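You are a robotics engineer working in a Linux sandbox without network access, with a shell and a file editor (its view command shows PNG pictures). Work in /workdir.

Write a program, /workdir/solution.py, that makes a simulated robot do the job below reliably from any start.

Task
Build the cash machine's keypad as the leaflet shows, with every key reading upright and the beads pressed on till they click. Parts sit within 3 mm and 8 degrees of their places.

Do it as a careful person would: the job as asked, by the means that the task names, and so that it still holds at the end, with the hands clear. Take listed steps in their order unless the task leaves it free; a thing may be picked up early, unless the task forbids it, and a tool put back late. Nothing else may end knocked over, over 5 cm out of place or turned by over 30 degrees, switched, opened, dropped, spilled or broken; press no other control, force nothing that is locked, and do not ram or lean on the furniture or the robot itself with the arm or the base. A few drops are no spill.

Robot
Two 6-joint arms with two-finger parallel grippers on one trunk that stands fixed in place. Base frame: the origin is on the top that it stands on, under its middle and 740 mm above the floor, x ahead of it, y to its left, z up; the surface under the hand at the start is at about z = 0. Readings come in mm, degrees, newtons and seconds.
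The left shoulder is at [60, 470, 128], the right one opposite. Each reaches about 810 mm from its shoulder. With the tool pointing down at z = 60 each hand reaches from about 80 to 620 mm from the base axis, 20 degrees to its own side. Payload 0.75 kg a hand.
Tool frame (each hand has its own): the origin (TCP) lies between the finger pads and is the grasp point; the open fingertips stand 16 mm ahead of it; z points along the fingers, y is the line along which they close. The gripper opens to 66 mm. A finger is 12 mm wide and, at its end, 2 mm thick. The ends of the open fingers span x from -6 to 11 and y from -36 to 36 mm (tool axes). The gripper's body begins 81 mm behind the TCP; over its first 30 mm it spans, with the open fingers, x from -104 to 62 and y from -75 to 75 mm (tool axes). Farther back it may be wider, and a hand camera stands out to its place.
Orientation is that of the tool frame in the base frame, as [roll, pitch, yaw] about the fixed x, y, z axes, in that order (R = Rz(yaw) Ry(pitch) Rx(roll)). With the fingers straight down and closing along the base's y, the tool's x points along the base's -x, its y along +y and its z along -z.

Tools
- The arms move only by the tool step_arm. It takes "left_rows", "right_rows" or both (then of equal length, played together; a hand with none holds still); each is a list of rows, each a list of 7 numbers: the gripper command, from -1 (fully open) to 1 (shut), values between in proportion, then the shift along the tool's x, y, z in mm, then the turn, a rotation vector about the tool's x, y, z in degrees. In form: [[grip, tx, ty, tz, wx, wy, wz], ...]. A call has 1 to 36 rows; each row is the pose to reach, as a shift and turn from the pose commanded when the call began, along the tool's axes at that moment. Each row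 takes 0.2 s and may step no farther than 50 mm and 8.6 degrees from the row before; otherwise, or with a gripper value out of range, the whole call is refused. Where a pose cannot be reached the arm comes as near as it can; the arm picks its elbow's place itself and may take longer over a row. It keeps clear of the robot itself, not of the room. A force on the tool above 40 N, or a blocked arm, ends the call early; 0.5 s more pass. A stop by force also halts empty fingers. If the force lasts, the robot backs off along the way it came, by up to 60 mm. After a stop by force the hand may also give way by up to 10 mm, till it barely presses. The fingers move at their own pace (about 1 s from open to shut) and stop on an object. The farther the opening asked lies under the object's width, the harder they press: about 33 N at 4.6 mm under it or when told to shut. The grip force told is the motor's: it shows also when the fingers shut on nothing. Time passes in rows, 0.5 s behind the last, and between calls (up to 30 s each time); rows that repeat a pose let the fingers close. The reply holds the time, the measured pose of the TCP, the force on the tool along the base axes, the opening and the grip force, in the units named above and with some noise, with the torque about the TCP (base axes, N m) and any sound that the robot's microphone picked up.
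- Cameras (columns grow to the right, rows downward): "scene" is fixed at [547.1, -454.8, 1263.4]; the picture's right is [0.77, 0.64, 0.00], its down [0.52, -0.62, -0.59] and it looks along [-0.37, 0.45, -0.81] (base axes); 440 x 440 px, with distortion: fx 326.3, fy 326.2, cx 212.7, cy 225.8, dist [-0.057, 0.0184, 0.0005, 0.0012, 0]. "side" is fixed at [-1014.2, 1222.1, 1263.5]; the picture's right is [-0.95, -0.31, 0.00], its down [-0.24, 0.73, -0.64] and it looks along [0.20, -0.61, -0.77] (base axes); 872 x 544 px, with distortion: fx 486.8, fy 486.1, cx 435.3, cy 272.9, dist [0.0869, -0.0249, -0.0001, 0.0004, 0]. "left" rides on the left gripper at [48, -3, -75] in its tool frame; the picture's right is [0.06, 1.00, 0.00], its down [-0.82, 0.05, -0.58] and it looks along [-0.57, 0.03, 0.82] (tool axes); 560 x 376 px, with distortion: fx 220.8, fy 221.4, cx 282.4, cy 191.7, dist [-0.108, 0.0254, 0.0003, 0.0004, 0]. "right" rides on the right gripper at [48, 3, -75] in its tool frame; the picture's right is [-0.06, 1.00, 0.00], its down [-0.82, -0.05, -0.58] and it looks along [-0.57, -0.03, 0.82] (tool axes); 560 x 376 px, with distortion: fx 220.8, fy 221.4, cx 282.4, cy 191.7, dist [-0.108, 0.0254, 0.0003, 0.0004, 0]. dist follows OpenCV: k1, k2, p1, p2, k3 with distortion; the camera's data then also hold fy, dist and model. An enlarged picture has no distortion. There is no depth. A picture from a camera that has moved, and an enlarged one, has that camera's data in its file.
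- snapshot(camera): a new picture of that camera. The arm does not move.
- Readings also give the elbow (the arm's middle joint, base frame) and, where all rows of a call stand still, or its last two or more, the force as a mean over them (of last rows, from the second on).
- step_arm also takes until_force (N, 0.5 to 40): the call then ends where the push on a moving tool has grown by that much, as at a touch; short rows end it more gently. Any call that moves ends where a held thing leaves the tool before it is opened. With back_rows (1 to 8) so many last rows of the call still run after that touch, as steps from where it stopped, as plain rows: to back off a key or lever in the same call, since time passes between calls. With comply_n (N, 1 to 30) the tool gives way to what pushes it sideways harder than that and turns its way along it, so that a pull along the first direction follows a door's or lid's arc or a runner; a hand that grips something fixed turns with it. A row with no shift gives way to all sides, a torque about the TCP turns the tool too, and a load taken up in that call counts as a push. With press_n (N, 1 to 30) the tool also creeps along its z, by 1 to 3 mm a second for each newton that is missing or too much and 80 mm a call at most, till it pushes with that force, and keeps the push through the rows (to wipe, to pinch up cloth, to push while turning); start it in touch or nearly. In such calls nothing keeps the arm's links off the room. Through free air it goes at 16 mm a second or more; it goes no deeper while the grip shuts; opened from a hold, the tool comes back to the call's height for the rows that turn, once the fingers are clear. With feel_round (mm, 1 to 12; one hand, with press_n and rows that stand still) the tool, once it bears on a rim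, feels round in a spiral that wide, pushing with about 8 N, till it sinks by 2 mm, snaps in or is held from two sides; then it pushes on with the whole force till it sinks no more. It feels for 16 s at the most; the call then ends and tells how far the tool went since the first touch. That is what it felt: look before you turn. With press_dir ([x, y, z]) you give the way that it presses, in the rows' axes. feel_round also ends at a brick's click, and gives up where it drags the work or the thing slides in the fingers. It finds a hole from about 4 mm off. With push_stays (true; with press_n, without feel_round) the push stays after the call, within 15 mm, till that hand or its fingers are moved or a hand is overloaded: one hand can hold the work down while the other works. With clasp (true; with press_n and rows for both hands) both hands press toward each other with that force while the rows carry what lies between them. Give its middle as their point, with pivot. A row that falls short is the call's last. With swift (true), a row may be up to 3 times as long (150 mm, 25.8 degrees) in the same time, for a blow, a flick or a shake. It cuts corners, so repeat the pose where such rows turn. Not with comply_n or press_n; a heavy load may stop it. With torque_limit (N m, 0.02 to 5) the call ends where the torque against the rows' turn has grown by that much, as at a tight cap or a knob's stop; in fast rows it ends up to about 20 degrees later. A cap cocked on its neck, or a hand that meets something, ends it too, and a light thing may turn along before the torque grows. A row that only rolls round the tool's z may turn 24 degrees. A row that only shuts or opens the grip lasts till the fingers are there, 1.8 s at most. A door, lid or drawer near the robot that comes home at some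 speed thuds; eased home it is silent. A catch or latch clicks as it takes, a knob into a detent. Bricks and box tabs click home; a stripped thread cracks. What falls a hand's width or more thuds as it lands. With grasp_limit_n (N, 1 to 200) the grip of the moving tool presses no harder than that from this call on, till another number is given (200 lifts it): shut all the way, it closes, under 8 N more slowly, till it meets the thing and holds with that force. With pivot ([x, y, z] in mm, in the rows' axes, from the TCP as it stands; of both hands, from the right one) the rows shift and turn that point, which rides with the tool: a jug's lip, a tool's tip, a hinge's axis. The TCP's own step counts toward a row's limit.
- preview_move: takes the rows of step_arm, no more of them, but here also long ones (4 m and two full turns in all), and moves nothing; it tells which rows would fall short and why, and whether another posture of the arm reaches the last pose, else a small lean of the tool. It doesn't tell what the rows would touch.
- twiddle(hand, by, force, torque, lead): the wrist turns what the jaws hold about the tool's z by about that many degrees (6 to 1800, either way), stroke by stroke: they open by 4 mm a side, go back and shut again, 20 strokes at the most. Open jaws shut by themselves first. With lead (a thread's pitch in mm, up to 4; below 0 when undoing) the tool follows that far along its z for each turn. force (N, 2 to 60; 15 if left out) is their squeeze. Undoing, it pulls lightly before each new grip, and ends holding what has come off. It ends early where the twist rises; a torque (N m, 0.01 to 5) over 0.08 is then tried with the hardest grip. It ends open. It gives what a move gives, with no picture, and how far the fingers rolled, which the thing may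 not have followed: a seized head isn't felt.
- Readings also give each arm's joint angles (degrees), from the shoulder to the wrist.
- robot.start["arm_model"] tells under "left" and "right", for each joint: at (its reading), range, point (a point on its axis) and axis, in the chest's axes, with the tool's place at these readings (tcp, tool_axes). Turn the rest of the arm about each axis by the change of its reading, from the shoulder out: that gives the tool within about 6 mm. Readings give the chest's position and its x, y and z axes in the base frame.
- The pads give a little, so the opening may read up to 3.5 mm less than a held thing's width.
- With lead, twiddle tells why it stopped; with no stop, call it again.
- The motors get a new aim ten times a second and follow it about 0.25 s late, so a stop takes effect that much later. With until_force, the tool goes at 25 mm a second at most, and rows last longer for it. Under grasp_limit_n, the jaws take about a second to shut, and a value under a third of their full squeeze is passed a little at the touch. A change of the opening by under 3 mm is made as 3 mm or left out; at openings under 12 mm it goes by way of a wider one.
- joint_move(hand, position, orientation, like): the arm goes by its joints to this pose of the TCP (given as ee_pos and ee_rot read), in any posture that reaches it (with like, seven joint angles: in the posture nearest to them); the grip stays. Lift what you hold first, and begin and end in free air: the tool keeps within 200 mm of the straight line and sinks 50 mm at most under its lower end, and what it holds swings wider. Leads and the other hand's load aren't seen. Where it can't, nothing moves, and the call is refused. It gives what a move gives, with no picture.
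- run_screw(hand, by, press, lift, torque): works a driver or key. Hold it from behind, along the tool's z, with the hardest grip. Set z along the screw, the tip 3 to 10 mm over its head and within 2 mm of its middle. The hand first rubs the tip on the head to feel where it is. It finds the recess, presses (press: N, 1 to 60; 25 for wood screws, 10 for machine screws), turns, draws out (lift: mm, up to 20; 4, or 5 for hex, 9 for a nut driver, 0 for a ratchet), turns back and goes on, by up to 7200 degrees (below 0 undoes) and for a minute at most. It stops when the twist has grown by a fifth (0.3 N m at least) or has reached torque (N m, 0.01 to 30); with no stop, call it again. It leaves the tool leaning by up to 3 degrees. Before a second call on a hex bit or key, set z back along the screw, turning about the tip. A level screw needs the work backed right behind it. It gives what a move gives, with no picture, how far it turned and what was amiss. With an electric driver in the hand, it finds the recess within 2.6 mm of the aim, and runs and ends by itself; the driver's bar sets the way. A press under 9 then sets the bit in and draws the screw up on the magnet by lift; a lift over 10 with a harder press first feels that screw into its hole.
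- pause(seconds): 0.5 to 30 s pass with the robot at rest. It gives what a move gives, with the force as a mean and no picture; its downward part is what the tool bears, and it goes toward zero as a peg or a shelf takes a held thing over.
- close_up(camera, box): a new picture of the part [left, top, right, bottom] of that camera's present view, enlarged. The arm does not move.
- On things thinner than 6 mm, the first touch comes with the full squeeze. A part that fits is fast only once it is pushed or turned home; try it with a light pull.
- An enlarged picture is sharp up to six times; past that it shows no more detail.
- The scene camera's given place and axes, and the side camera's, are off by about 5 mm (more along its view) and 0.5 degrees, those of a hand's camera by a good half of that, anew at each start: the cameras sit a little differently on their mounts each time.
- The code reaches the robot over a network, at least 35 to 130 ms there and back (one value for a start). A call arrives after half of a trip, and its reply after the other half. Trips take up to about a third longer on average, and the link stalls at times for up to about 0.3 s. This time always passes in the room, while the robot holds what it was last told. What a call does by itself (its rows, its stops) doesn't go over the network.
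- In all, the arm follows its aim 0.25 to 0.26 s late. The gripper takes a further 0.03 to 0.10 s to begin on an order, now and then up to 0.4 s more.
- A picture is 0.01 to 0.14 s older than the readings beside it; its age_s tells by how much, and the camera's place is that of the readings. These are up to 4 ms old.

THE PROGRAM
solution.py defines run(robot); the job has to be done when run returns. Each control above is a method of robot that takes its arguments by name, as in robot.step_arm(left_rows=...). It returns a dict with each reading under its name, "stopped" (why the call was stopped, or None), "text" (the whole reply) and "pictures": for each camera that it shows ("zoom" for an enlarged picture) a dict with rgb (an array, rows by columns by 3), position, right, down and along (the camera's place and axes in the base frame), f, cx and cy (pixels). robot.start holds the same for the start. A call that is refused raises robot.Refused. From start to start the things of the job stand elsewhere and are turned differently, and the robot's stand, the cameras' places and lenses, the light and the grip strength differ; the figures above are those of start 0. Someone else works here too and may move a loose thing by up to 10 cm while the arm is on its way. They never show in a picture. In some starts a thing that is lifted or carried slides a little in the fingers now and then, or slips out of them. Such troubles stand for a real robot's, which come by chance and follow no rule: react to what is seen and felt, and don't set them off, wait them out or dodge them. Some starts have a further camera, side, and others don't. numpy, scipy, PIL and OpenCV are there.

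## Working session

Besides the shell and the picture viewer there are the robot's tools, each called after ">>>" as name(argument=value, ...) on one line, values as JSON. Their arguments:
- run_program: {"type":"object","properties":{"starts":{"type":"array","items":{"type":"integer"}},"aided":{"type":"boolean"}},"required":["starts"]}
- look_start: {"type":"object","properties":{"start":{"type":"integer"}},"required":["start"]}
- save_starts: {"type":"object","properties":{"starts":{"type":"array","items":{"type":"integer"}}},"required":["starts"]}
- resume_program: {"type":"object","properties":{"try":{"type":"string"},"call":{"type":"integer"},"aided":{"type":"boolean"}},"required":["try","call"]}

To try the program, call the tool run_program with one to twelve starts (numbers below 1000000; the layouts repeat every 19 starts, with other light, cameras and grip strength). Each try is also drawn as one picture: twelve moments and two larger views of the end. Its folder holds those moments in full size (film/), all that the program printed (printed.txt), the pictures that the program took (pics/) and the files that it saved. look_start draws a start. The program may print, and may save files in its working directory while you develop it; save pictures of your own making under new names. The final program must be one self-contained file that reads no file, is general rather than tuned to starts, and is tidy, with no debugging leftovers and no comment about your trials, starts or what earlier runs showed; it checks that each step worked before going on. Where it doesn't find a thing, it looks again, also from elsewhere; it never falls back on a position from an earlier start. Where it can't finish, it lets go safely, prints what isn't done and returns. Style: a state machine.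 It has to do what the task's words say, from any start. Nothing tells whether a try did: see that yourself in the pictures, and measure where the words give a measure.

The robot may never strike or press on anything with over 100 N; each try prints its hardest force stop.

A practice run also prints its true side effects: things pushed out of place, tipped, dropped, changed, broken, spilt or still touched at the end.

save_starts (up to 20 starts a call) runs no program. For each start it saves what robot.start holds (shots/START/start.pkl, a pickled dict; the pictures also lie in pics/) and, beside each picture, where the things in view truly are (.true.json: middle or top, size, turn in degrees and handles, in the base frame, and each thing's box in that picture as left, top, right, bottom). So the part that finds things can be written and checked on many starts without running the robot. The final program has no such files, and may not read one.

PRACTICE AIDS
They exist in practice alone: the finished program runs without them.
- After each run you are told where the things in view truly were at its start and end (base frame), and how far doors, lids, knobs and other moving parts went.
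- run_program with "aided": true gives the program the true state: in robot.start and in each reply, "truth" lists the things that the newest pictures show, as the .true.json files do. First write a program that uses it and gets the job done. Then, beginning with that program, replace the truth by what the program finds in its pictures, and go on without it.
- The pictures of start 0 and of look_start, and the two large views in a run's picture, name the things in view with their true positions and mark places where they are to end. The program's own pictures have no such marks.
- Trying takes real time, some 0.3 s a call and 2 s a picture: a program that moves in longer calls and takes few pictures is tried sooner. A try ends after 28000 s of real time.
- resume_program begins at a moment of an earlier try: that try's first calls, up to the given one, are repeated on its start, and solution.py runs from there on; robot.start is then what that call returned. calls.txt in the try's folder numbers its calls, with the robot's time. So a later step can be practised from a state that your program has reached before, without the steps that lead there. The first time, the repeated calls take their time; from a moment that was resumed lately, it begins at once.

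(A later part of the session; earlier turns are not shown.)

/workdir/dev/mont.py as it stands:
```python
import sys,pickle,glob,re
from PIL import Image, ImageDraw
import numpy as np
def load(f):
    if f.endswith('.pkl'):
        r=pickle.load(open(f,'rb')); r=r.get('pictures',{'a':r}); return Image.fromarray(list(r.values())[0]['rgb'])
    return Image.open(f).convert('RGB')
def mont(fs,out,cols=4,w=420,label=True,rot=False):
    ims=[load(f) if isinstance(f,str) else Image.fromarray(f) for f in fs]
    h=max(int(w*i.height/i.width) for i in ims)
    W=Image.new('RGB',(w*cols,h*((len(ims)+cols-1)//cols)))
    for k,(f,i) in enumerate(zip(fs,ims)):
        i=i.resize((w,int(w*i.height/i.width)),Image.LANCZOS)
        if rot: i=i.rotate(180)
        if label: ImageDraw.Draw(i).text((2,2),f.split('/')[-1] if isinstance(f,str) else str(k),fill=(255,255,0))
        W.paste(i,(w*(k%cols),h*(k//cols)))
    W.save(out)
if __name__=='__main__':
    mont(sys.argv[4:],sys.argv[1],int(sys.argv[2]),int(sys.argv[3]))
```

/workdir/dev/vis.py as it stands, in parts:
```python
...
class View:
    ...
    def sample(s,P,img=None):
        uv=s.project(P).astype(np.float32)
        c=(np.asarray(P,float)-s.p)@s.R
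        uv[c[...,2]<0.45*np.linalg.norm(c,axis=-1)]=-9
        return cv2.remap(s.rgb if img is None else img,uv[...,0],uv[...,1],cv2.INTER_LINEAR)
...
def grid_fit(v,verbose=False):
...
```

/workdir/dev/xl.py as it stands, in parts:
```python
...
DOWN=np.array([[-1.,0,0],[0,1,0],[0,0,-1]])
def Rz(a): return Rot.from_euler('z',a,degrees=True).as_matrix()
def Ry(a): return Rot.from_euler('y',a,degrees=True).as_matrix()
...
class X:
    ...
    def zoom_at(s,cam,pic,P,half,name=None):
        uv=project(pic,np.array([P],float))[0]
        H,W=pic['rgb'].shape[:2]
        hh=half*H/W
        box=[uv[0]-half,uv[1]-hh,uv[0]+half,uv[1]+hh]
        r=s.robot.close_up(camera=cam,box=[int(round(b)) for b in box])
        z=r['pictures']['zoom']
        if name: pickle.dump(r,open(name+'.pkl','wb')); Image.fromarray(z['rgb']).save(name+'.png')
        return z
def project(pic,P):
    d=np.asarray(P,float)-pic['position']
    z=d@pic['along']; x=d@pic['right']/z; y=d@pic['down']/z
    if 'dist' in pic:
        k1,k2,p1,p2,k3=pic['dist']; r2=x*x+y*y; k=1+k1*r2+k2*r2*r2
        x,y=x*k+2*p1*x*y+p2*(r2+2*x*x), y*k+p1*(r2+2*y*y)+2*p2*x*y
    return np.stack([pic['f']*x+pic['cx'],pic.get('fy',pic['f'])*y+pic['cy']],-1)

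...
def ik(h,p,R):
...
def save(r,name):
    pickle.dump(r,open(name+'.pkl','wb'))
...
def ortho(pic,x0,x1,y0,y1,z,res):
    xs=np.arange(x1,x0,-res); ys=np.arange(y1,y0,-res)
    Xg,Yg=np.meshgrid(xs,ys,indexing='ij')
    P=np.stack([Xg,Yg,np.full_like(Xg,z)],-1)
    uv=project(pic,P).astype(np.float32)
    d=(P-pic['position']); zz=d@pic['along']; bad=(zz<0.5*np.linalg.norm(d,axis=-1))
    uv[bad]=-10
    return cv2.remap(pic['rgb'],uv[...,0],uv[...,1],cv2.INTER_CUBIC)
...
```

View /workdir/v/a.png

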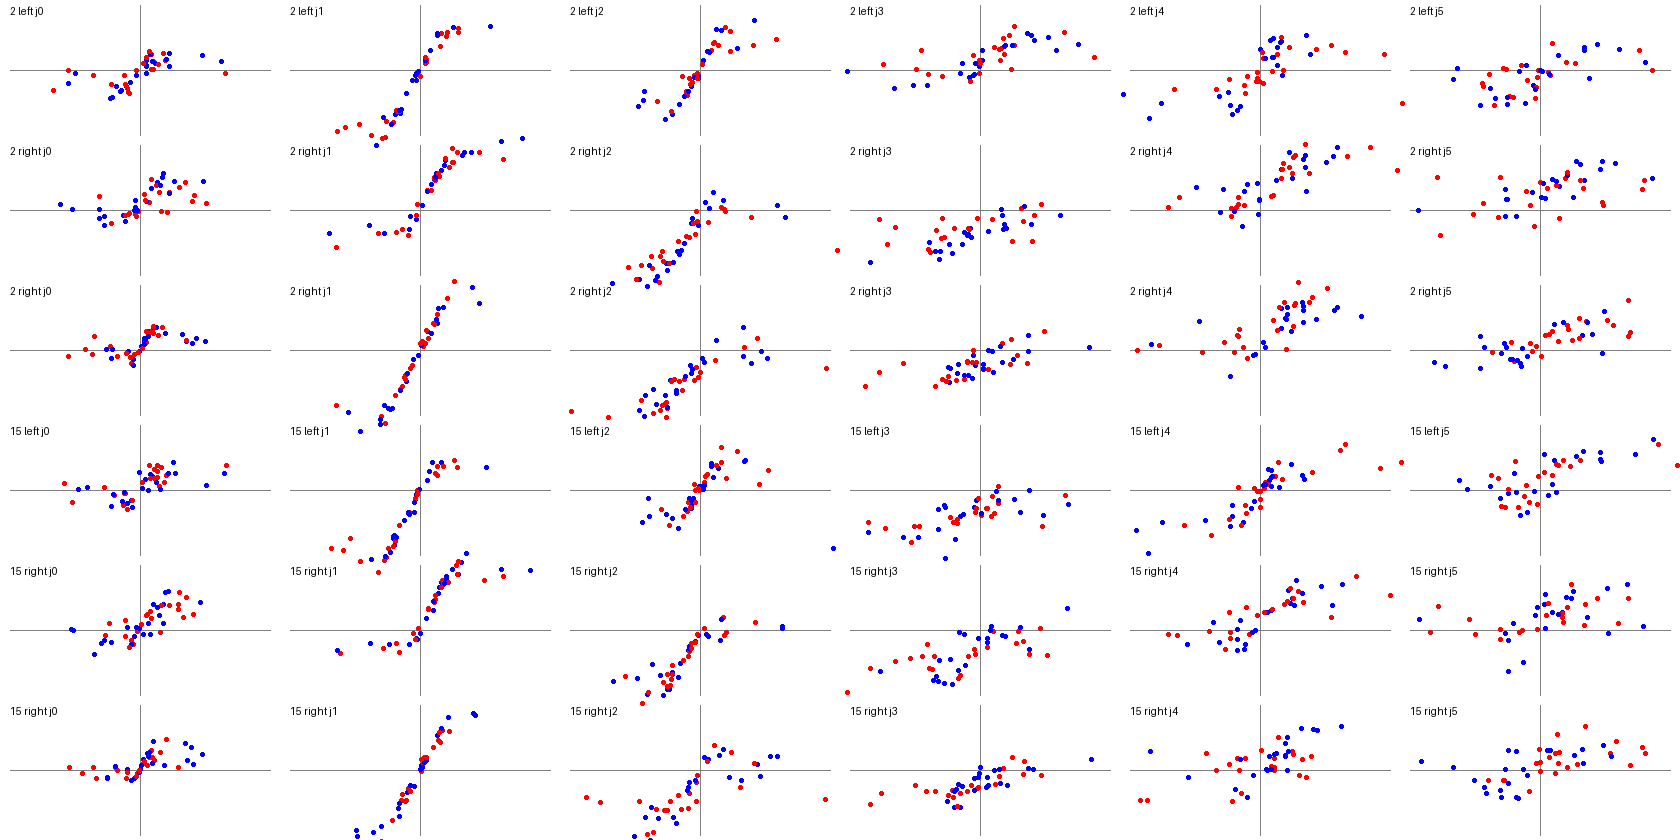

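View /workdir/v/b.png

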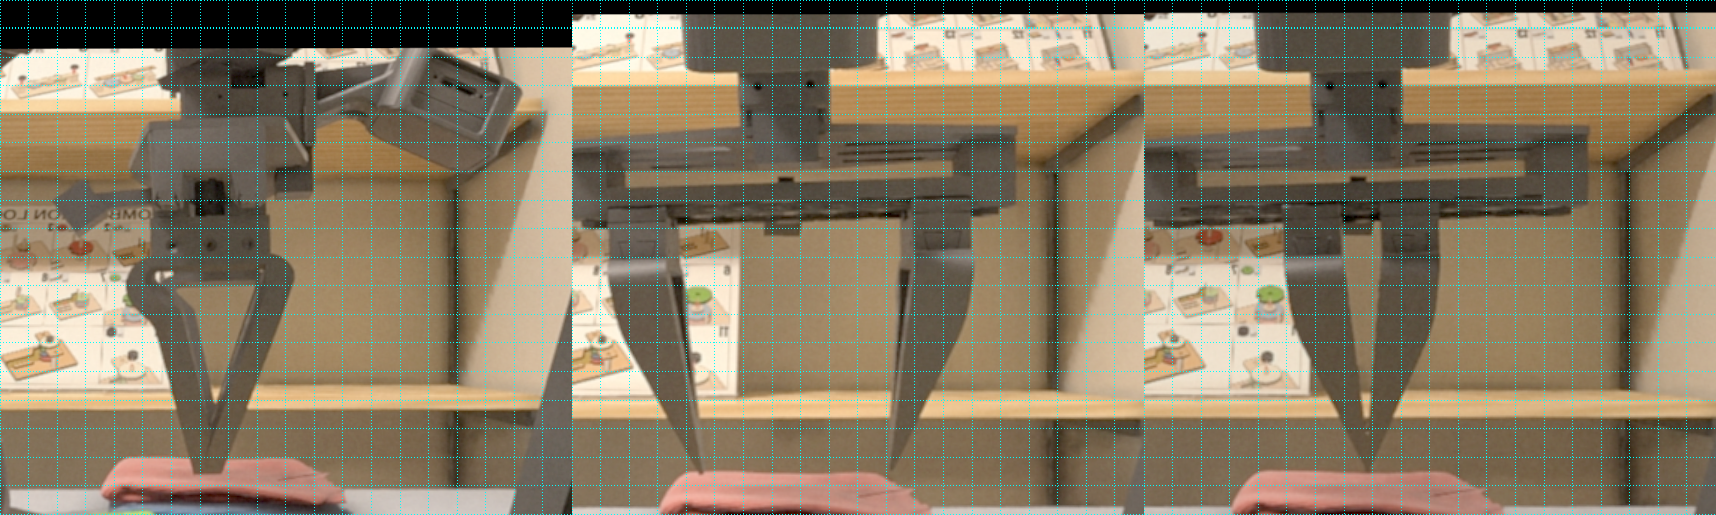

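```bash
cd /workdir
cat > solution.py <<'EOF'
import sys; sys.path.insert(0,'/workdir/dev')
from xl import *
def run(robot):
    sys.stdout=open('log.txt','w')
    x=X(robot); T={t['name']:t for t in robot.start['truth']}
    home={'left':([250,400,220],DOWN),'right':([250,-400,220],DOWN)}
    for h in home: x.gj(h,*home[h])
    n=[0]
    def cap(h,c,yaw,tilt,dist,zooms,name,up=True):
        R=Rz(yaw)@Ry(tilt)@DOWN; c=np.array(c,float)
        d=np.array([-np.sin(np.radians(17)),0,np.cos(np.radians(17))])
        p=c-R@(d*dist+np.array([48,0,-75]))
        if ik(h,p,R) is None: print('skip',name); return
        if up and ik(h,p+[0,0,50],R): x.gj(h,p+[0,0,50],R,hold=0)
        x.gj(h,p,R,hold=3)
        r=robot.snapshot(camera=h); out={'full':r['pictures'][h],'zooms':[],'r':x.last,'h':h}
        for P,half in zooms:
            uv=project(out['full'],np.array([P],float))[0]; hh=half*376/560
            u=np.clip(uv[0],half,560-half); v=np.clip(uv[1],hh,376-hh)
            out['zooms'].append(robot.close_up(camera=h,box=[int(u-half),int(v-hh),int(u+half),int(v+hh)])['pictures']['zoom'])
        save(out,name)
        if up and ik(h,p+[0,0,50],R): x.gj(h,p+[0,0,50],R,hold=0)
    F=np.array(T['key frame']['centre']); B=F+[-50,215,12]
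    for k,(yaw,tilt) in enumerate([(0,15),(90,0),(45,-15),(180,10),(-60,0)]):
        cap('right',B+[0,-40,0],yaw,tilt,185,[(B+[0,-60,0],100),(B+[-60,90,0],60),(B+[0,-90,0],48)],f'base{k}')
    for k,(yaw,tilt) in enumerate([(0,15),(90,0),(170,10)]):
        cap('right',F,yaw,tilt,180,[(F,150),(F+[0,50,0],90),(F+[0,-50,0],90)],f'frame{k}')
    for h in ('right','left'):
        for t in robot.start['truth']:
            c=np.array(t['centre'])
            if (c[1]>30)!=(h=='left') or t['tilt']>0 or c[0]<170 or c[0]>470 or t['name']=='key frame': continue
            nm=t['name'].replace(' ','_')+str(int(c[0]))
            cap(h,c,0,15,150,[(c+[0,0,5],90 if 'stick' in nm else 48)],nm+'_a')
            if 'number' not in nm:
                cap(h,c,(t['yaw']+90)%180-90,-30,150,[(c,90 if 'stick' in nm else 48)],nm+'_b')
        x.gj(h,*home[h])
    json.dump(robot.start['truth'],open('truth.json','w'))
    sys.stdout.flush()
EOF
```

```text
(no output)
```

>>> run_program(starts=[16,15,18], aided=true)

```text
start 16: the program ran to its end; ended at 151 s after 142 calls; force stops 0; side effects: none; picture: runs/007_start16/film.png
truly, at the start (base frame, mm): push switch middle [358.0, 78.0, 16.0], turned 46.0 degrees; spring stick middle [447.0, 54.0, 16.0], turned 12.0 degrees; key frame middle [350.0, -365.0, 23.0], turned -90.0 degrees; number one key middle [308.0, 295.0, 11.0], turned 94.0 degrees; number two key middle [97.0, -212.0, 11.0], turned 75.0 degrees; number three key middle [435.0, 140.0, 19.0], turned -89.0 degrees; number four key middle [380.0, 125.0, 19.0], turned 46.0 degrees; number five key middle [173.0, -398.0, 19.0], turned 119.0 degrees; number six key middle [365.0, 271.0, 19.0], turned -23.0 degrees; number seven key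 middle [120.0, -312.0, 11.0], turned 88.0 degrees; number eight key middle [352.0, 213.0, 19.0], turned -153.0 degrees; number nine key middle [291.0, 108.0, 19.0], turned 165.0 degrees; cancel key middle [455.0, 242.0, 16.0], turned -61.0 degrees; confirm key middle [229.0, -376.0, 19.0], turned -23.0 degrees; red bead middle [427.0, -119.0, 16.0], turned 138.0 degrees; red bead middle [297.0, -240.0, 16.0], turned -92.0 degrees
truly, at the end (base frame, mm): push switch middle [358.0, 78.0, 16.0], turned 46.0 degrees; spring stick middle [447.0, 54.0, 16.0], turned 12.0 degrees; key frame middle [350.0, -365.0, 23.0], turned -90.0 degrees; number one key middle [308.0, 295.0, 11.0], turned 94.0 degrees; number two key middle [97.0, -212.0, 11.0], turned 75.0 degrees; number three key middle [435.0, 140.0, 19.0], turned -89.0 degrees; number four key middle [380.0, 125.0, 19.0], turned 46.0 degrees; number five key middle [173.0, -398.0, 19.0], turned 119.0 degrees; number six key middle [365.0, 271.0, 19.0], turned -23.0 degrees; number seven key middle [120.0, -312.0, 11.0], turned 88.0 degrees; number eight key middle [352.0, 213.0, 19.0], turned -153.0 degrees; number nine key middle [291.0, 108.0, 19.0], turned 165.0 degrees; cancel key middle [455.0, 242.0, 16.0], turned -61.0 degrees; confirm key middle [229.0, -376.0, 19.0], turned -23.0 degrees; red bead middle [427.0, -119.0, 16.0], turned 138.0 degrees; red bead middle [297.0, -240.0, 16.0], turned -92.0 degrees

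start 15: the program ran to its end; ended at 130 s after 130 calls; force stops 0; side effects: none; picture: runs/007_start15/film.png
truly, at the start (base frame, mm): push switch middle [508.0, 143.0, 11.0], turned -72.0 degrees; spring stick middle [406.0, 165.0, 16.0], turned -90.0 degrees; key frame middle [400.0, -315.0, 23.0], turned -90.0 degrees; number one key middle [441.0, 303.0, 19.0], turned -90.0 degrees; number two key middle [149.0, -125.0, 11.0], turned -19.0 degrees; number three key middle [228.0, 251.0, 19.0], turned 129.0 degrees; number four key middle [389.0, 298.0, 19.0], turned 102.0 degrees; number five key middle [327.0, -445.0, 19.0], turned 167.0 degrees; number six key middle [297.0, 323.0, 19.0], turned -146.0 degrees; number seven key middle [201.0, -155.0, 11.0], turned 90.0 degrees; number eight key middle [219.0, 79.0, 19.0], turned 60.0 degrees; number nine key middle [451.0, 117.0, 19.0], turned 109.0 degrees; cancel key middle [298.0, 231.0, 19.0], turned 130.0 degrees; confirm key middle [199.0, -373.0, 16.0], turned -72.0 degrees; red bead middle [430.0, 51.0, 16.0], turned 122.0 degrees; red bead middle [446.0, -88.0, 16.0], turned -149.0 degrees
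truly, at the end (base frame, mm): push switch middle [508.0, 143.0, 11.0], turned -72.0 degrees; spring stick middle [406.0, 165.0, 16.0], turned -90.0 degrees; key frame middle [400.0, -315.0, 23.0], turned -90.0 degrees; number one key middle [441.0, 303.0, 19.0], turned -90.0 degrees; number two key middle [149.0, -125.0, 11.0], turned -19.0 degrees; number three key middle [228.0, 251.0, 19.0], turned 129.0 degrees; number five key middle [327.0, -445.0, 19.0], turned 167.0 degrees; number seven key middle [201.0, -155.0, 11.0], turned 90.0 degrees; number eight key middle [219.0, 79.0, 19.0], turned 60.0 degrees; number nine key middle [451.0, 117.0, 19.0], turned 109.0 degrees; cancel key middle [298.0, 231.0, 19.0], turned 130.0 degrees; confirm key middle [199.0, -373.0, 16.0], turned -72.0 degrees; red bead middle [430.0, 51.0, 16.0], turned 122.0 degrees; red bead middle [446.0, -88.0, 16.0], turned -149.0 degrees; red bead middle [517.0, 53.0, 8.0], turned 84.0 degrees; yellow painting t-shirt middle [355.0, 471.0, 35.0], its own corners (two of the hem, then the upper outer ends) [[359.0, 552.0, 2.0], [378.0, 476.0, 1.0], [257.0, 455.0, 1.0], [428.0, 532.0, 3.0]], the middle of its top edge [302.0, 379.0, 2.0], 17% lying open

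start 18: the program ran to its end; ended at 135 s after 127 calls; force stops 0; side effects: none; picture: runs/007_start18/film.png
truly, at the start (base frame, mm): push switch middle [508.0, -11.0, 11.0], turned -83.0 degrees; spring stick middle [407.0, 215.0, 16.0], turned -90.0 degrees; key frame middle [400.0, -265.0, 23.0], turned -90.0 degrees; number one key middle [250.0, 167.0, 19.0], turned -111.0 degrees; number two key middle [216.0, -83.0, 19.0], turned 136.0 degrees; number three key middle [277.0, 283.0, 19.0], turned 65.0 degrees; number four key middle [480.0, 317.0, 19.0], turned 31.0 degrees; number five key middle [241.0, -302.0, 19.0], turned -93.0 degrees; number six key middle [305.0, 358.0, 19.0], turned 81.0 degrees; number seven key middle [140.0, -59.0, 11.0], turned -58.0 degrees; number eight key middle [493.0, 259.0, 19.0], turned 136.0 degrees; number nine key middle [521.0, 20.0, 13.0], turned 79.0 degrees; cancel key middle [357.0, 269.0, 19.0], turned 38.0 degrees; confirm key middle [248.0, -382.0, 19.0], turned -109.0 degrees; red bead middle [440.0, 161.0, 16.0], turned 118.0 degrees; red bead middle [487.0, 188.0, 16.0], turned 0.0 degrees
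truly, at the end (base frame, mm): push switch middle [508.0, -11.0, 11.0], turned -83.0 degrees; spring stick middle [407.0, 215.0, 16.0], turned -90.0 degrees; key frame middle [400.0, -265.0, 23.0], turned -90.0 degrees; number one key middle [250.0, 167.0, 19.0], turned -111.0 degrees; number two key middle [216.0, -83.0, 19.0], turned 136.0 degrees; number three key middle [277.0, 283.0, 19.0], turned 65.0 degrees; number four key middle [480.0, 317.0, 19.0], turned 31.0 degrees; number five key middle [241.0, -302.0, 19.0], turned -93.0 degrees; number six key middle [305.0, 358.0, 19.0], turned 81.0 degrees; number seven key middle [140.0, -59.0, 11.0], turned -58.0 degrees; number eight key middle [493.0, 259.0, 19.0], turned 136.0 degrees; number nine key middle [521.0, 20.0, 13.0], turned 79.0 degrees; cancel key middle [357.0, 269.0, 19.0], turned 38.0 degrees; confirm key middle [248.0, -382.0, 19.0], turned -109.0 degrees; red bead middle [440.0, 161.0, 16.0], turned 118.0 degrees; red bead middle [487.0, 188.0, 16.0], turned 0.0 degrees
```

```bash
cd /workdir; cat > dev/cv.py <<'EOF'
import sys; sys.path.insert(0,'/workdir/dev')
from xl import *; from vis import *
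from PIL import ImageDraw
np.set_printoptions(suppress=True,linewidth=200,precision=2)
def calv(f,off=(16,-20)):
    o=pickle.load(open(f,'rb')); v=View(o['full']); g=grid_fit(v)
    v.R,v.p=g['R'],g['p']; g=grid_fit(v)
    p=g['p'].copy()
    for ax in range(2): p[ax]=v.p0[ax]+(p[ax]-v.p0[ax]-10*g['marks'][ax][0]-off[ax]+25)%50-25
    v.R,v.p=g['R'],p; zs=[]
    for z in o['zooms']:
        w=View(z); w.R=v.R@v.R0.T@w.R0; w.p=v.p+w.p0-v.p0; zs.append(w)
    return v,zs,g
def ruled(v,c,hx,hy,z,res,step=10):
    im=Image.fromarray(v.ortho(c[0]-hx,c[0]+hx,c[1]-hy,c[1]+hy,z,res)); D=ImageDraw.Draw(im)
    for t in range(-int(hx//step)*step,int(hx)+1,step):
        for s in range(-int(hy//step)*step,int(hy)+1,step):
            D.point(((hy-s)/res,(hx-t)/res),fill=(0,0,255)); D.ellipse([(hy-s)/res-1,(hx-t)/res-1,(hy-s)/res+1,(hx-t)/res+1],fill=(0,0,255) if s and t else (255,0,0))
        D.text((0,(hx-t)/res-5),str(t),fill='yellow')
    for s in range(-int(hy//step)*step,int(hy)+1,step*2): D.text(((hy-s)/res-5,0),str(s),fill='yellow')
    return np.array(im)
EOF
cat > dev/t3.py <<'EOF'
from cv import *
ims=[]
for k in (0,1,3):
    v,zs,g=calv(f'runs/007_start15/base{k}.pkl'); print(g['good'],g['sd'],g['marks'],v.p-v.p0)
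    ims.append(ruled(v,(350,-100),95,125,38,0.3))
v,zs,g=calv(f'runs/007_start15/frame0.pkl'); print(g['good'],g['sd'],g['marks'],v.p-v.p0)
ims.append(ruled(zs[0],(400,-315),95,125,26,0.3))
Image.fromarray(np.vstack([np.hstack(ims[:2]),np.hstack(ims[2:])])).save('v/a.png')
EOF
python3 dev/t3.py
```

```text
0.8926453143534994 [0.   0.   0.   0.28 0.17 0.05] [(4, 0.43234848861381675), (2, 0.4589872438603024)] [-2.31  3.15 -1.24]
0.8979827089337176 [0.   0.   0.   0.54 0.34 0.15] [(3, 0.4850040903012839), (2, 0.48680632998421375)] [-0.71  2.22  2.78]
0.8474625990026401 [0.   0.   0.   0.27 0.17 0.08] [(3, 0.42382897079934884), (2, 0.4211778715071925)] [-0.72  4.01  3.7 ]
0.5995222929936306 [0.   0.01 0.   1.12 0.79 0.38] [(3, 0.3561083043996852), (2, 0.211501218151088)] [-2.55  4.4   2.52]
```

View /workdir/v/a.png

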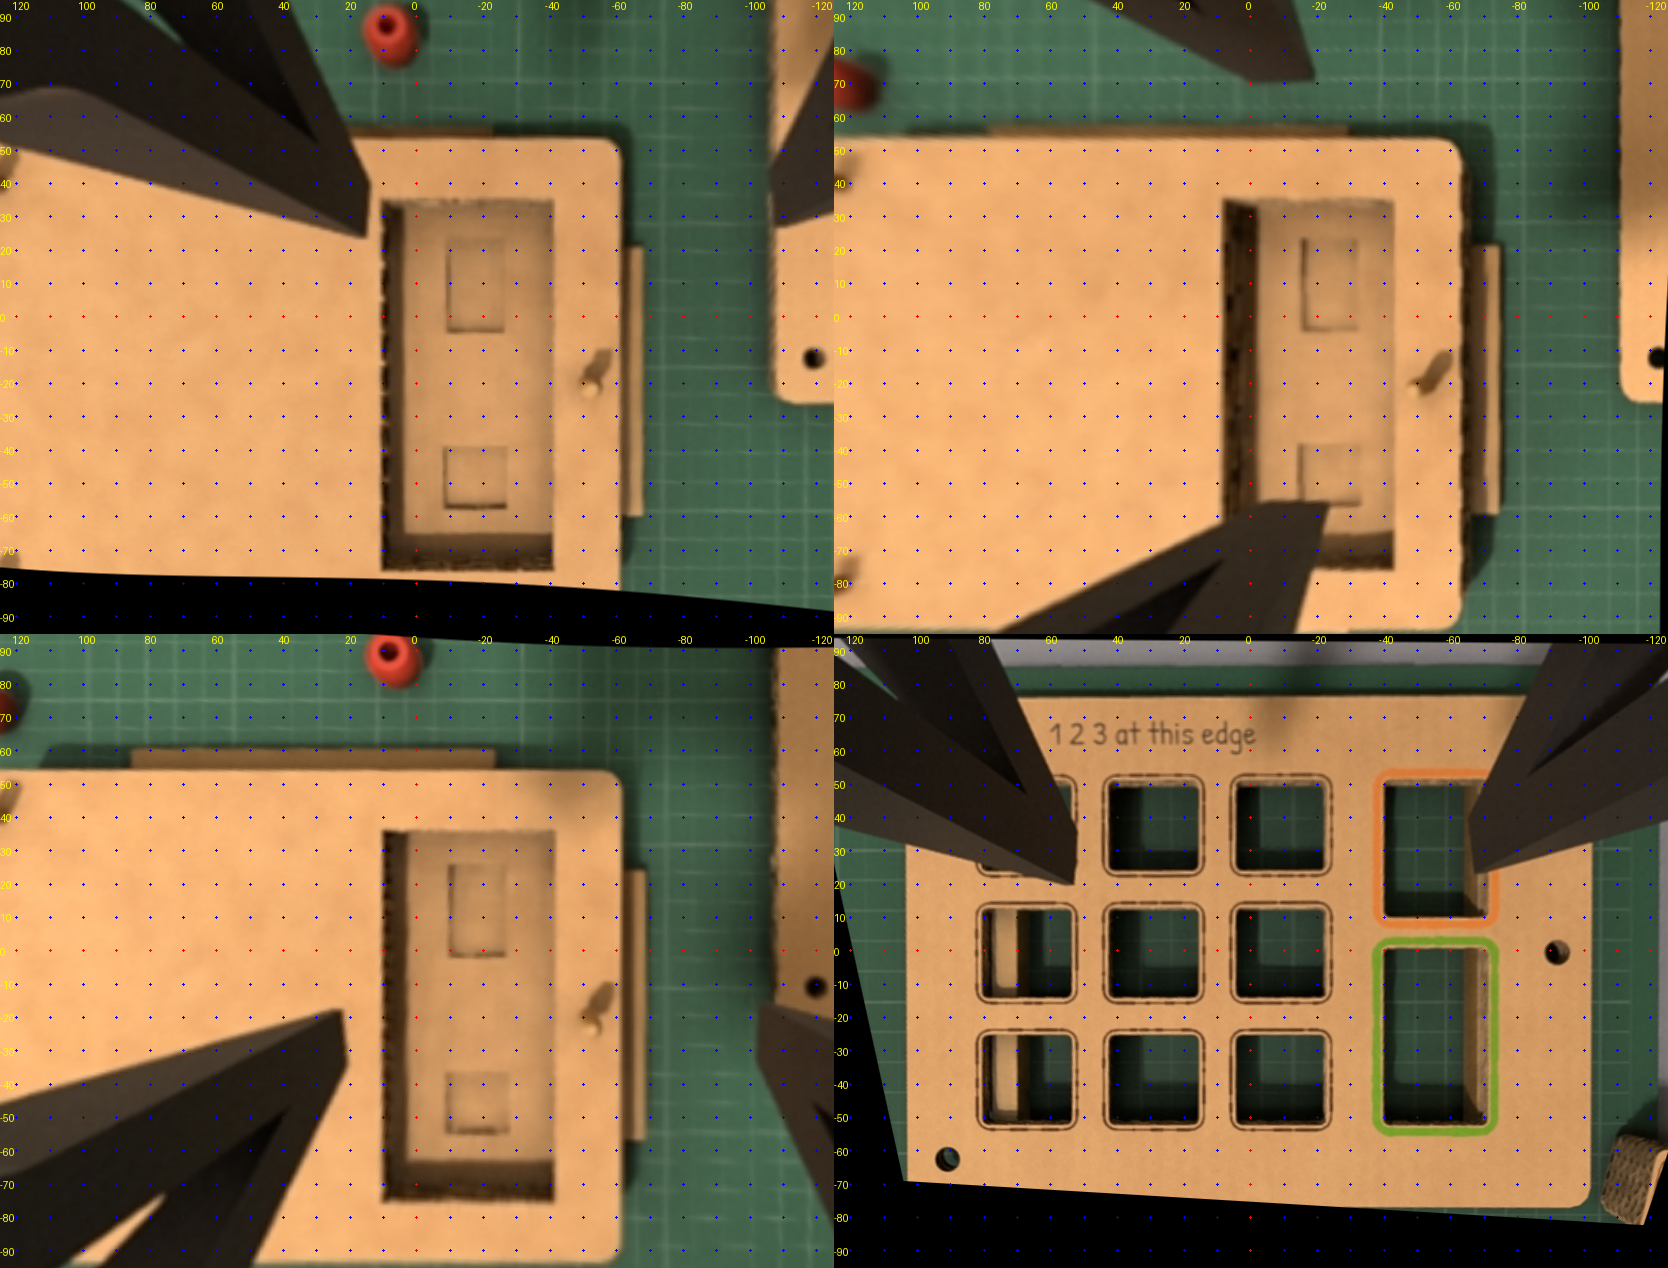

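```bash
cd /workdir; cat > dev/t4.py <<'EOF'
from cv import *
from scipy.ndimage import gaussian_filter1d as gf
def edge(v,c,ax,pos,rng,z,sign,span=3.0):
    s=np.arange(-span,span,0.05); t=np.arange(rng[0],rng[1],0.3)
    S,T=np.meshgrid(s,t); P=np.zeros(S.shape+(3,)); P[...,ax]=c[ax]+pos+S; P[...,1-ax]=c[1-ax]+T; P[...,2]=z
    im=v.sample(P).astype(float); ok=(im.sum(2).min(1)>0)&(im[...,0].max(1)>70)
    if ok.sum()<10: return None
    pr=np.median(im[ok][...,0],axis=0); g=gf(pr,3,order=1)*sign; k=np.argmax(g[8:-8])+8
    return pos+s[k],g[k]/pr.max()
def tri(vs,c,ax,pos,rng,z,sign,name,span=3.0,fixz=False):
    for it in range(3):
        A=[];b=[]
        for v in vs:
            e=edge(v,c,ax,pos,rng,z,sign,span)
            if e is None or e[1]<0.002: continue
            sl=(c[ax]+e[0]-v.p[ax])/(z-v.p[2]); A.append([1,-sl]); b.append(e[0])
        A=np.array(A);b=np.array(b)
        if len(b)<1: print(name,'none'); return
        w=np.ones(len(b))
        for _ in range(10):
            x=np.linalg.solve(A.T@(A*w[:,None])+np.diag([0,1e3 if fixz else 1e-3]),A.T@(w*b)); r=b-A@x; w=1/(1+(r/0.3)**2)
        pos=x[0]; z+=x[1]
    print(name,'pos %.2f z %.2f'%(pos,z),np.round(r,2),np.round(A[:,1],1))
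if __name__=='__main__':
  for s,F in ((16,(350,-365)),(18,(400,-265)),(15,(400,-315))):
    vs=[];fs=[]
    for k in range(5):
        try: v,zs,g=calv(f'runs/007_start{s}/base{k}.pkl')
        except Exception as e: continue
        if g['good']>0.75: vs.append(zs[0]); fs.append(v)
    c=np.array(F)+[-70,255]; print('start',s,len(vs))
    tri(vs,c,1,-31,(-40,40),35,1,'pocket left')
    tri(vs,c,1,-83,(-40,40),35,-1,'pocket right')
    tri(vs,c,0,56,(-75,-40),35,1,'pocket far')
    tri(vs,c,0,-56,(-75,-40),35,-1,'pocket near')
    tri(vs,c,1,-102,(-60,60),35,1,'right')
    tri(fs,c,1,102,(-40,40),35,-1,'left')
    tri(vs,c,0,76,(-90,-60),35,-1,'far')
    tri(vs,c,0,-76,(-90,-60),35,1,'near')
EOF
python3 dev/t4.py
```

```text
start 16 5
pocket left pos -27.61 z 32.04 [ 0.18  0.01 -0.57] [0.3 0.7 0.3]
pocket right pos -81.58 z 32.66 [ 0.31 -0.03  0.02 -0.44 -0.  ] [-0.   0.3  0.4  0.  -0.3]
pocket far pos 57.13 z 31.97 [ 0.29 -0.16 -0.08 -0.11  0.33] [0.2 0.2 0.6 0.1 0.3]
pocket near pos -57.60 z 35.00 [0.] [-0.4]
right pos -101.94 z 33.87 [ 0.66  0.11 -0.1  -0.09 -2.59] [-0.1  0.2  0.3 -0.1 -0.4]
left pos 103.49 z 31.20 [ 0.    0.   -0.01] [0.9 1.3 1. ]
far pos 75.72 z 31.67 [ 0.05 -0.4  -0.04  0.2 ] [0.3 0.3 0.7 0.4]
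near none
start 18 5
pocket left pos -27.92 z 32.42 [ 0.33  0.01 -0.23 -0.01] [0.3 0.7 0.3 0. ]
pocket right pos -81.56 z 32.61 [ 0.25 -0.1   0.1  -0.35  0.  ] [-0.   0.3  0.4  0.  -0.3]
pocket far pos 57.11 z 31.95 [ 0.28 -0.07 -0.09 -0.22  0.42] [0.2 0.2 0.7 0.1 0.3]
pocket near pos -58.59 z 32.28 [-0.1  -0.05  0.4 ] [-0.4 -0.  -0.3]
right pos -101.86 z 33.54 [ 0.5  -0.01 -0.   -0.09 -2.68] [-0.1  0.2  0.3 -0.1 -0.4]
left pos 102.67 z 32.00 [ 0.01  0.   -0.01] [0.9 1.3 1. ]
far pos 75.41 z 32.05 [-0.14 -0.03  0.4 ] [0.3 0.8 0.4]
near pos -75.35 z 35.00 [0.] [-0.4]
start 15 5
pocket left pos -27.63 z 32.11 [ 0.23  0.01 -0.42] [0.2 0.7 0.3]
pocket right pos -81.50 z 32.65 [ 0.35 -0.05  0.05 -0.3   0.  ] [-0.   0.3  0.4 -0.  -0.3]
pocket far pos 57.03 z 31.95 [ 0.39 -0.11 -0.09 -0.12  0.5 ] [0.2 0.2 0.7 0.1 0.4]
pocket near pos -57.60 z 35.00 [0.] [-0.4]
right pos -101.87 z 34.08 [ 0.76  0.04 -0.06 -0.04 -1.82] [-0.1  0.2  0.3 -0.1 -0.4]
left pos 104.59 z 29.90 [ 0.02 -0.01 -0.01] [0.9 1.2 0.9]
far pos 75.04 z 32.58 [ 0.41 -0.09 -0.09 -0.13  0.54] [0.3 0.3 0.8 0.2 0.5]
near none
```

```bash
cd /workdir; cat > dev/t5.py <<'EOF'
from t4 import *
s,F=18,(400,-265)
vs=[];fs=[];ps=[]
for k in range(5):
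    v,zs,g=calv(f'runs/007_start{s}/base{k}.pkl')
    vs.append(zs[0]); fs.append(v); ps.append(zs[2])
c=np.array(F)+[-70.4,255.4]
tri(vs,c,1,-28,(-40,40),14,-1,'floor left',fixz=False,span=4)
tri(vs,c,0,-57.5,(-70,-45),14,1,'floor near',fixz=False,span=4)
ims=[ruled(vs[k],c+[0,-55],62,32,14,0.16,5) for k in (0,1,2,3)]
ims=[np.clip((i.astype(float)-60)*1.5,0,255).astype(np.uint8) for i in ims]
a=np.hstack(ims)
ims=[]
for k in range(4):
    v=ps[k]; P=np.array([c[0],c[1]-91,32.]); d=P-v.p; d[2]=0; d/=np.linalg.norm(d); n=np.array([-d[1],d[0],0])
    S,Z=np.meshgrid(np.arange(-16,16,0.08),np.arange(28,-6,-0.08))
    im=v.sample(P+S[...,None]*n+Z[...,None]*np.array([0,0,1.]))
    for z in range(-5,28,5): im[int((28-z)/0.08),::4]=(0,0,255)
    for z in range(-15,16,5): im[::4,int((16+z)/0.08)]=(0,0,255)
    ims.append(im); print(np.degrees(np.arctan2(np.hypot(*(P-v.p)[:2]),v.p[2]-32)),n)
Image.fromarray(np.vstack([a,np.hstack(ims)])).save('v/a.png')
EOF
python3 dev/t5.py
```

```text
floor left pos -32.62 z 17.45 [-0.02 -0.06  0.14 -0.42  0.13] [0.2 0.5 0.6 0.3 0. ]
floor near pos -63.70 z 14.00 [0.] [-0.4]
6.522459111535247 [ 0.61 -0.79  0.  ]
14.87689323923203 [-0.93 -0.36  0.  ]
24.839752294034977 [-0.74  0.67  0.  ]
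12.675246245355975 [ 0.06 -1.    0.  ]
```

View /workdir/v/a.png

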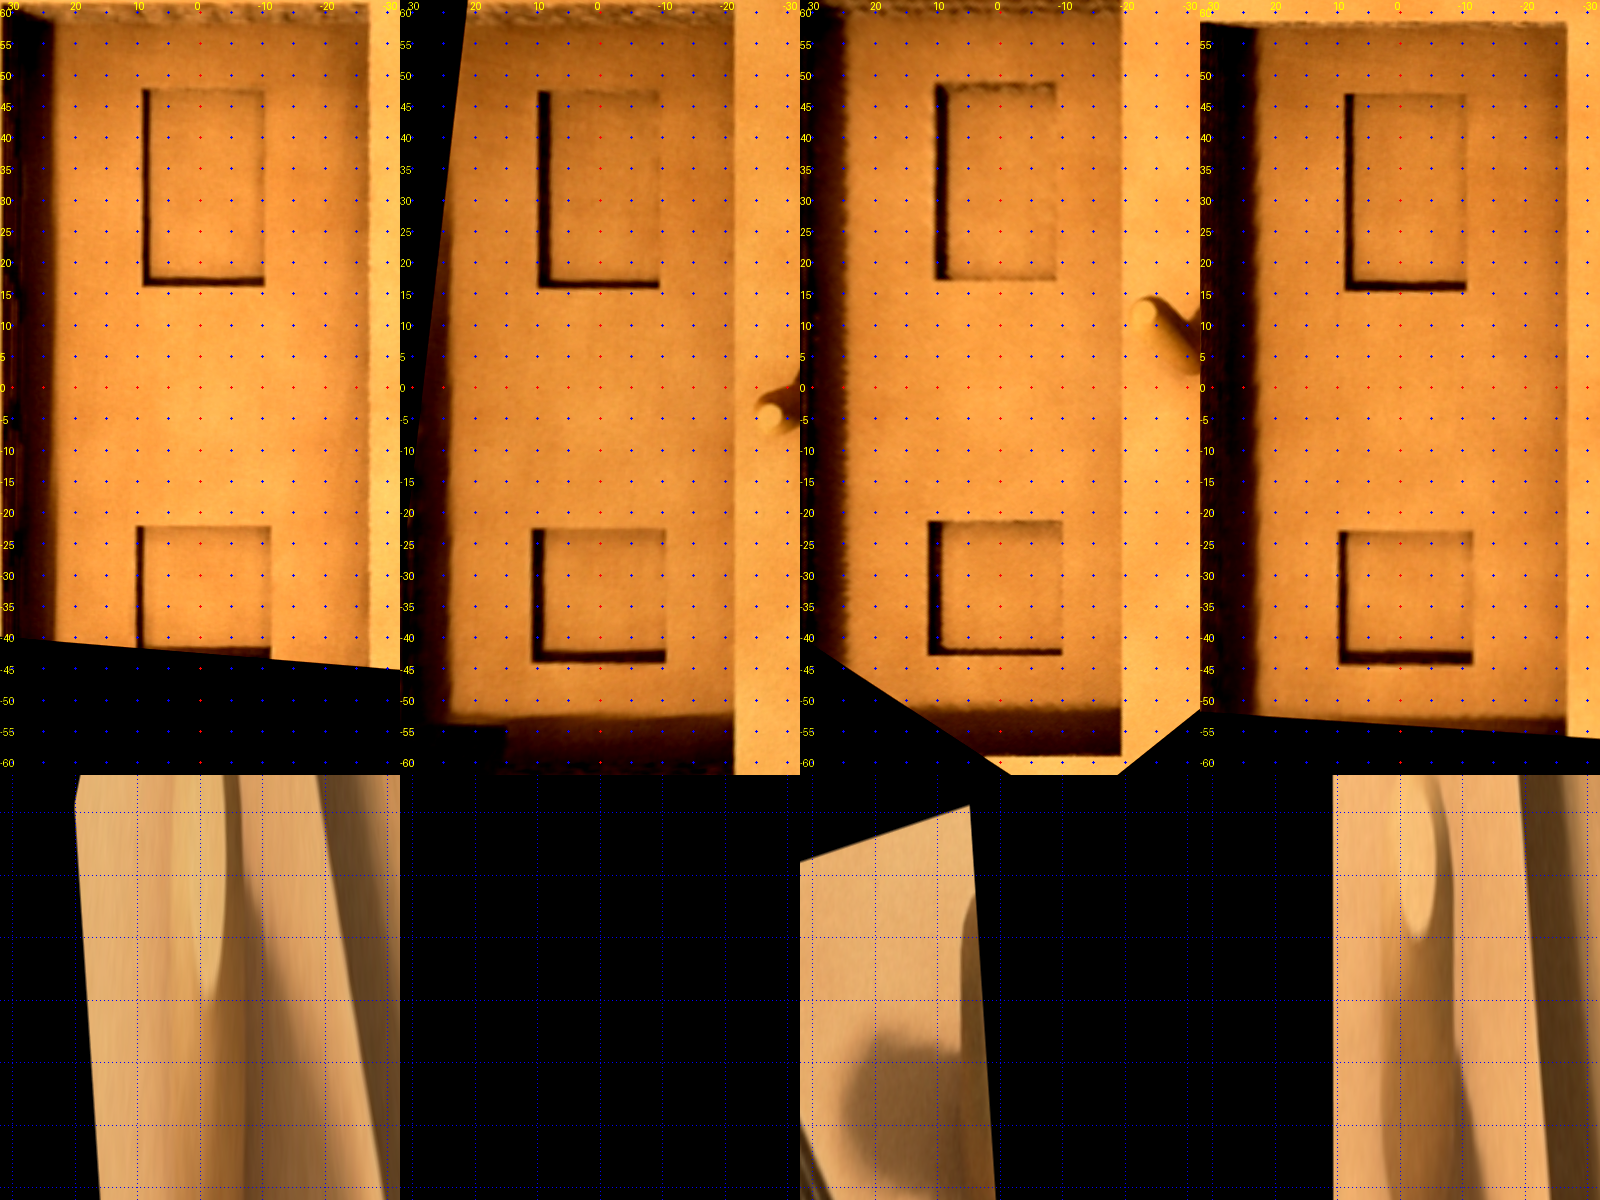

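```bash
cd /workdir; cat > dev/t5.py <<'EOF'
from t4 import *
for s,F in ((16,(350,-365)),(18,(400,-265))):
    vs=[];fs=[];ps=[]
    for k in range(5):
        v,zs,g=calv(f'runs/007_start{s}/base{k}.pkl')
        vs.append(zs[0]); fs.append(v); ps.append(zs[1])
    c=np.array(F)+[-70,255.]
    tri(vs[:4],c,1,-46.5,(22,42),17,1,'stick left',span=2)
    tri(vs[:4],c,1,-65.5,(22,42),17,-1,'stick right',span=2)
    tri(vs[:4],c,1,-45.5,(-38,-25),17,1,'sw left',span=2)
    tri(vs[:4],c,1,-66.5,(-38,-25),17,-1,'sw right',span=2)
    tri(vs,c,0,47,(-62,-50),17,1,'stick far',span=2)
    tri(vs,c,0,16,(-62,-50),17,-1,'stick near',span=2)
    tri(vs,c,0,-22.5,(-62,-50),17,1,'sw far',span=2)
    tri(vs,c,0,-43.5,(-62,-50),17,-1,'sw near',span=2)
    tri(vs,c,1,-28,(-40,40),32,1,'pocket left',fixz=True)
    tri(vs,c,1,-82,(-40,40),32,-1,'pocket right',fixz=True)
    tri(vs,c,0,57,(-75,-40),32,1,'pocket far',fixz=True)
    tri(vs,c,0,-58,(-75,-40),32,-1,'pocket near',fixz=True)
    fr=[]
    for k in range(3):
        v,zs,g=calv(f'runs/007_start{s}/frame{k}.pkl'); print(g['good'],np.degrees(g['sd'][:3])); fr.append(zs)
ims=[ps[k].rgb for k in range(5)]
from mont import mont
import glob
fs=[]
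for f in sorted(glob.glob('runs/007_start16/[sprc]*_[ab].pkl'))[:11]: fs.append(pickle.load(open(f,'rb'))['zooms'][0]['rgb']); print(f)
mont(ims+fs,'v/a.png',4,420)
EOF
python3 dev/t5.py
```

```text
stick left pos -45.94 z 17.14 [ 0.2  -0.02  0.02 -0.55] [0.2 0.4 0.6 0.2]
stick right pos -65.35 z 17.66 [ 0.22 -0.02  0.02 -0.48] [0.1 0.3 0.5 0.1]
sw left pos -45.11 z 17.51 [ 0.3  -0.02  0.02 -0.39] [0.2 0.4 0.6 0.2]
sw right pos -66.53 z 18.07 [ 0.32 -0.04  0.03 -0.24] [0.1 0.3 0.5 0.1]
stick far pos 46.81 z 17.35 [ 0.35 -0.2  -0.08 -0.09  0.34] [0.1 0.1 0.5 0.  0.3]
stick near pos 15.63 z 17.10 [ 0.26 -0.19 -0.09 -0.09  0.26] [-0.  -0.   0.4 -0.1  0.1]
sw far pos -22.14 z 17.15 [ 0.35 -0.15 -0.01 -0.01] [-0.2 -0.2  0.1 -0.3]
sw near pos -43.46 z 17.21 [-0.09  0.02  0.07] [-0.3  0.  -0.4]
pocket left pos -27.57 z 32.00 [ 0.19 -0.01 -0.56] [0.3 0.7 0.3]
pocket right pos -81.45 z 32.00 [ 0.17  0.02  0.17 -0.58 -0.33] [-0.   0.3  0.4  0.  -0.3]
pocket far pos 57.12 z 32.00 [ 0.29 -0.21 -0.06 -0.11  0.29] [0.2 0.2 0.6 0.1 0.3]
pocket near pos -58.85 z 32.00 [0.] [-0.4]
0.5680379746835443 [0.15 0.29 0.06]
0.6009209516500383 [0.18 0.14 0.07]
0.7451676528599606 [0.06 0.06 0.04]
stick left pos -46.08 z 17.29 [ 0.23 -0.05  0.06 -0.27] [0.2 0.5 0.6 0.2]
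stick right pos -65.22 z 16.73 [ 0.16  0.02 -0.34] [0.1 0.4 0.1]
sw left pos -45.25 z 17.69 [ 0.36 -0.1   0.09 -0.24] [0.2 0.5 0.6 0.2]
sw right pos -66.50 z 17.99 [ 0.24 -0.11  0.1  -0.2 ] [0.1 0.4 0.4 0.1]
stick far pos 46.81 z 17.17 [ 0.34 -0.16 -0.06 -0.1   0.54] [0.1 0.2 0.5 0.  0.3]
stick near pos 15.64 z 17.18 [ 0.2  -0.1  -0.09 -0.14  0.34] [-0.  -0.   0.4 -0.1  0.1]
sw far pos -22.10 z 17.31 [ 0.3  -0.15 -0.09 -0.11  0.4 ] [-0.2 -0.2  0.2 -0.3 -0.1]
sw near pos -43.37 z 17.34 [-0. -0.  0.] [-0.3  0.  -0.4]
pocket left pos -27.75 z 32.00 [ 0.25  0.15 -0.25 -0.15] [0.3 0.7 0.3 0. ]
pocket right pos -81.45 z 32.00 [ 0.17  0.02  0.22 -0.43 -0.28] [-0.   0.3  0.4  0.  -0.3]
pocket far pos 57.10 z 32.00 [ 0.29 -0.06 -0.11 -0.21  0.44] [0.2 0.2 0.7 0.1 0.3]
pocket near pos -58.61 z 32.00 [-0.21 -0.01  0.34] [-0.4 -0.  -0.3]
0.8380952380952381 [0.1  0.21 0.03]
0.8266398929049531 [0.18 0.1  0.07]
0.8191637630662021 [0.04 0.06 0.03]
runs/007_start16/confirm_key229_a.pkl
runs/007_start16/confirm_key229_b.pkl
runs/007_start16/push_switch358_a.pkl
runs/007_start16/push_switch358_b.pkl
runs/007_start16/red_bead297_a.pkl
runs/007_start16/red_bead297_b.pkl
runs/007_start16/red_bead427_a.pkl
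runs/007_start16/red_bead427_b.pkl
runs/007_start16/spring_stick447_b.pkl
```

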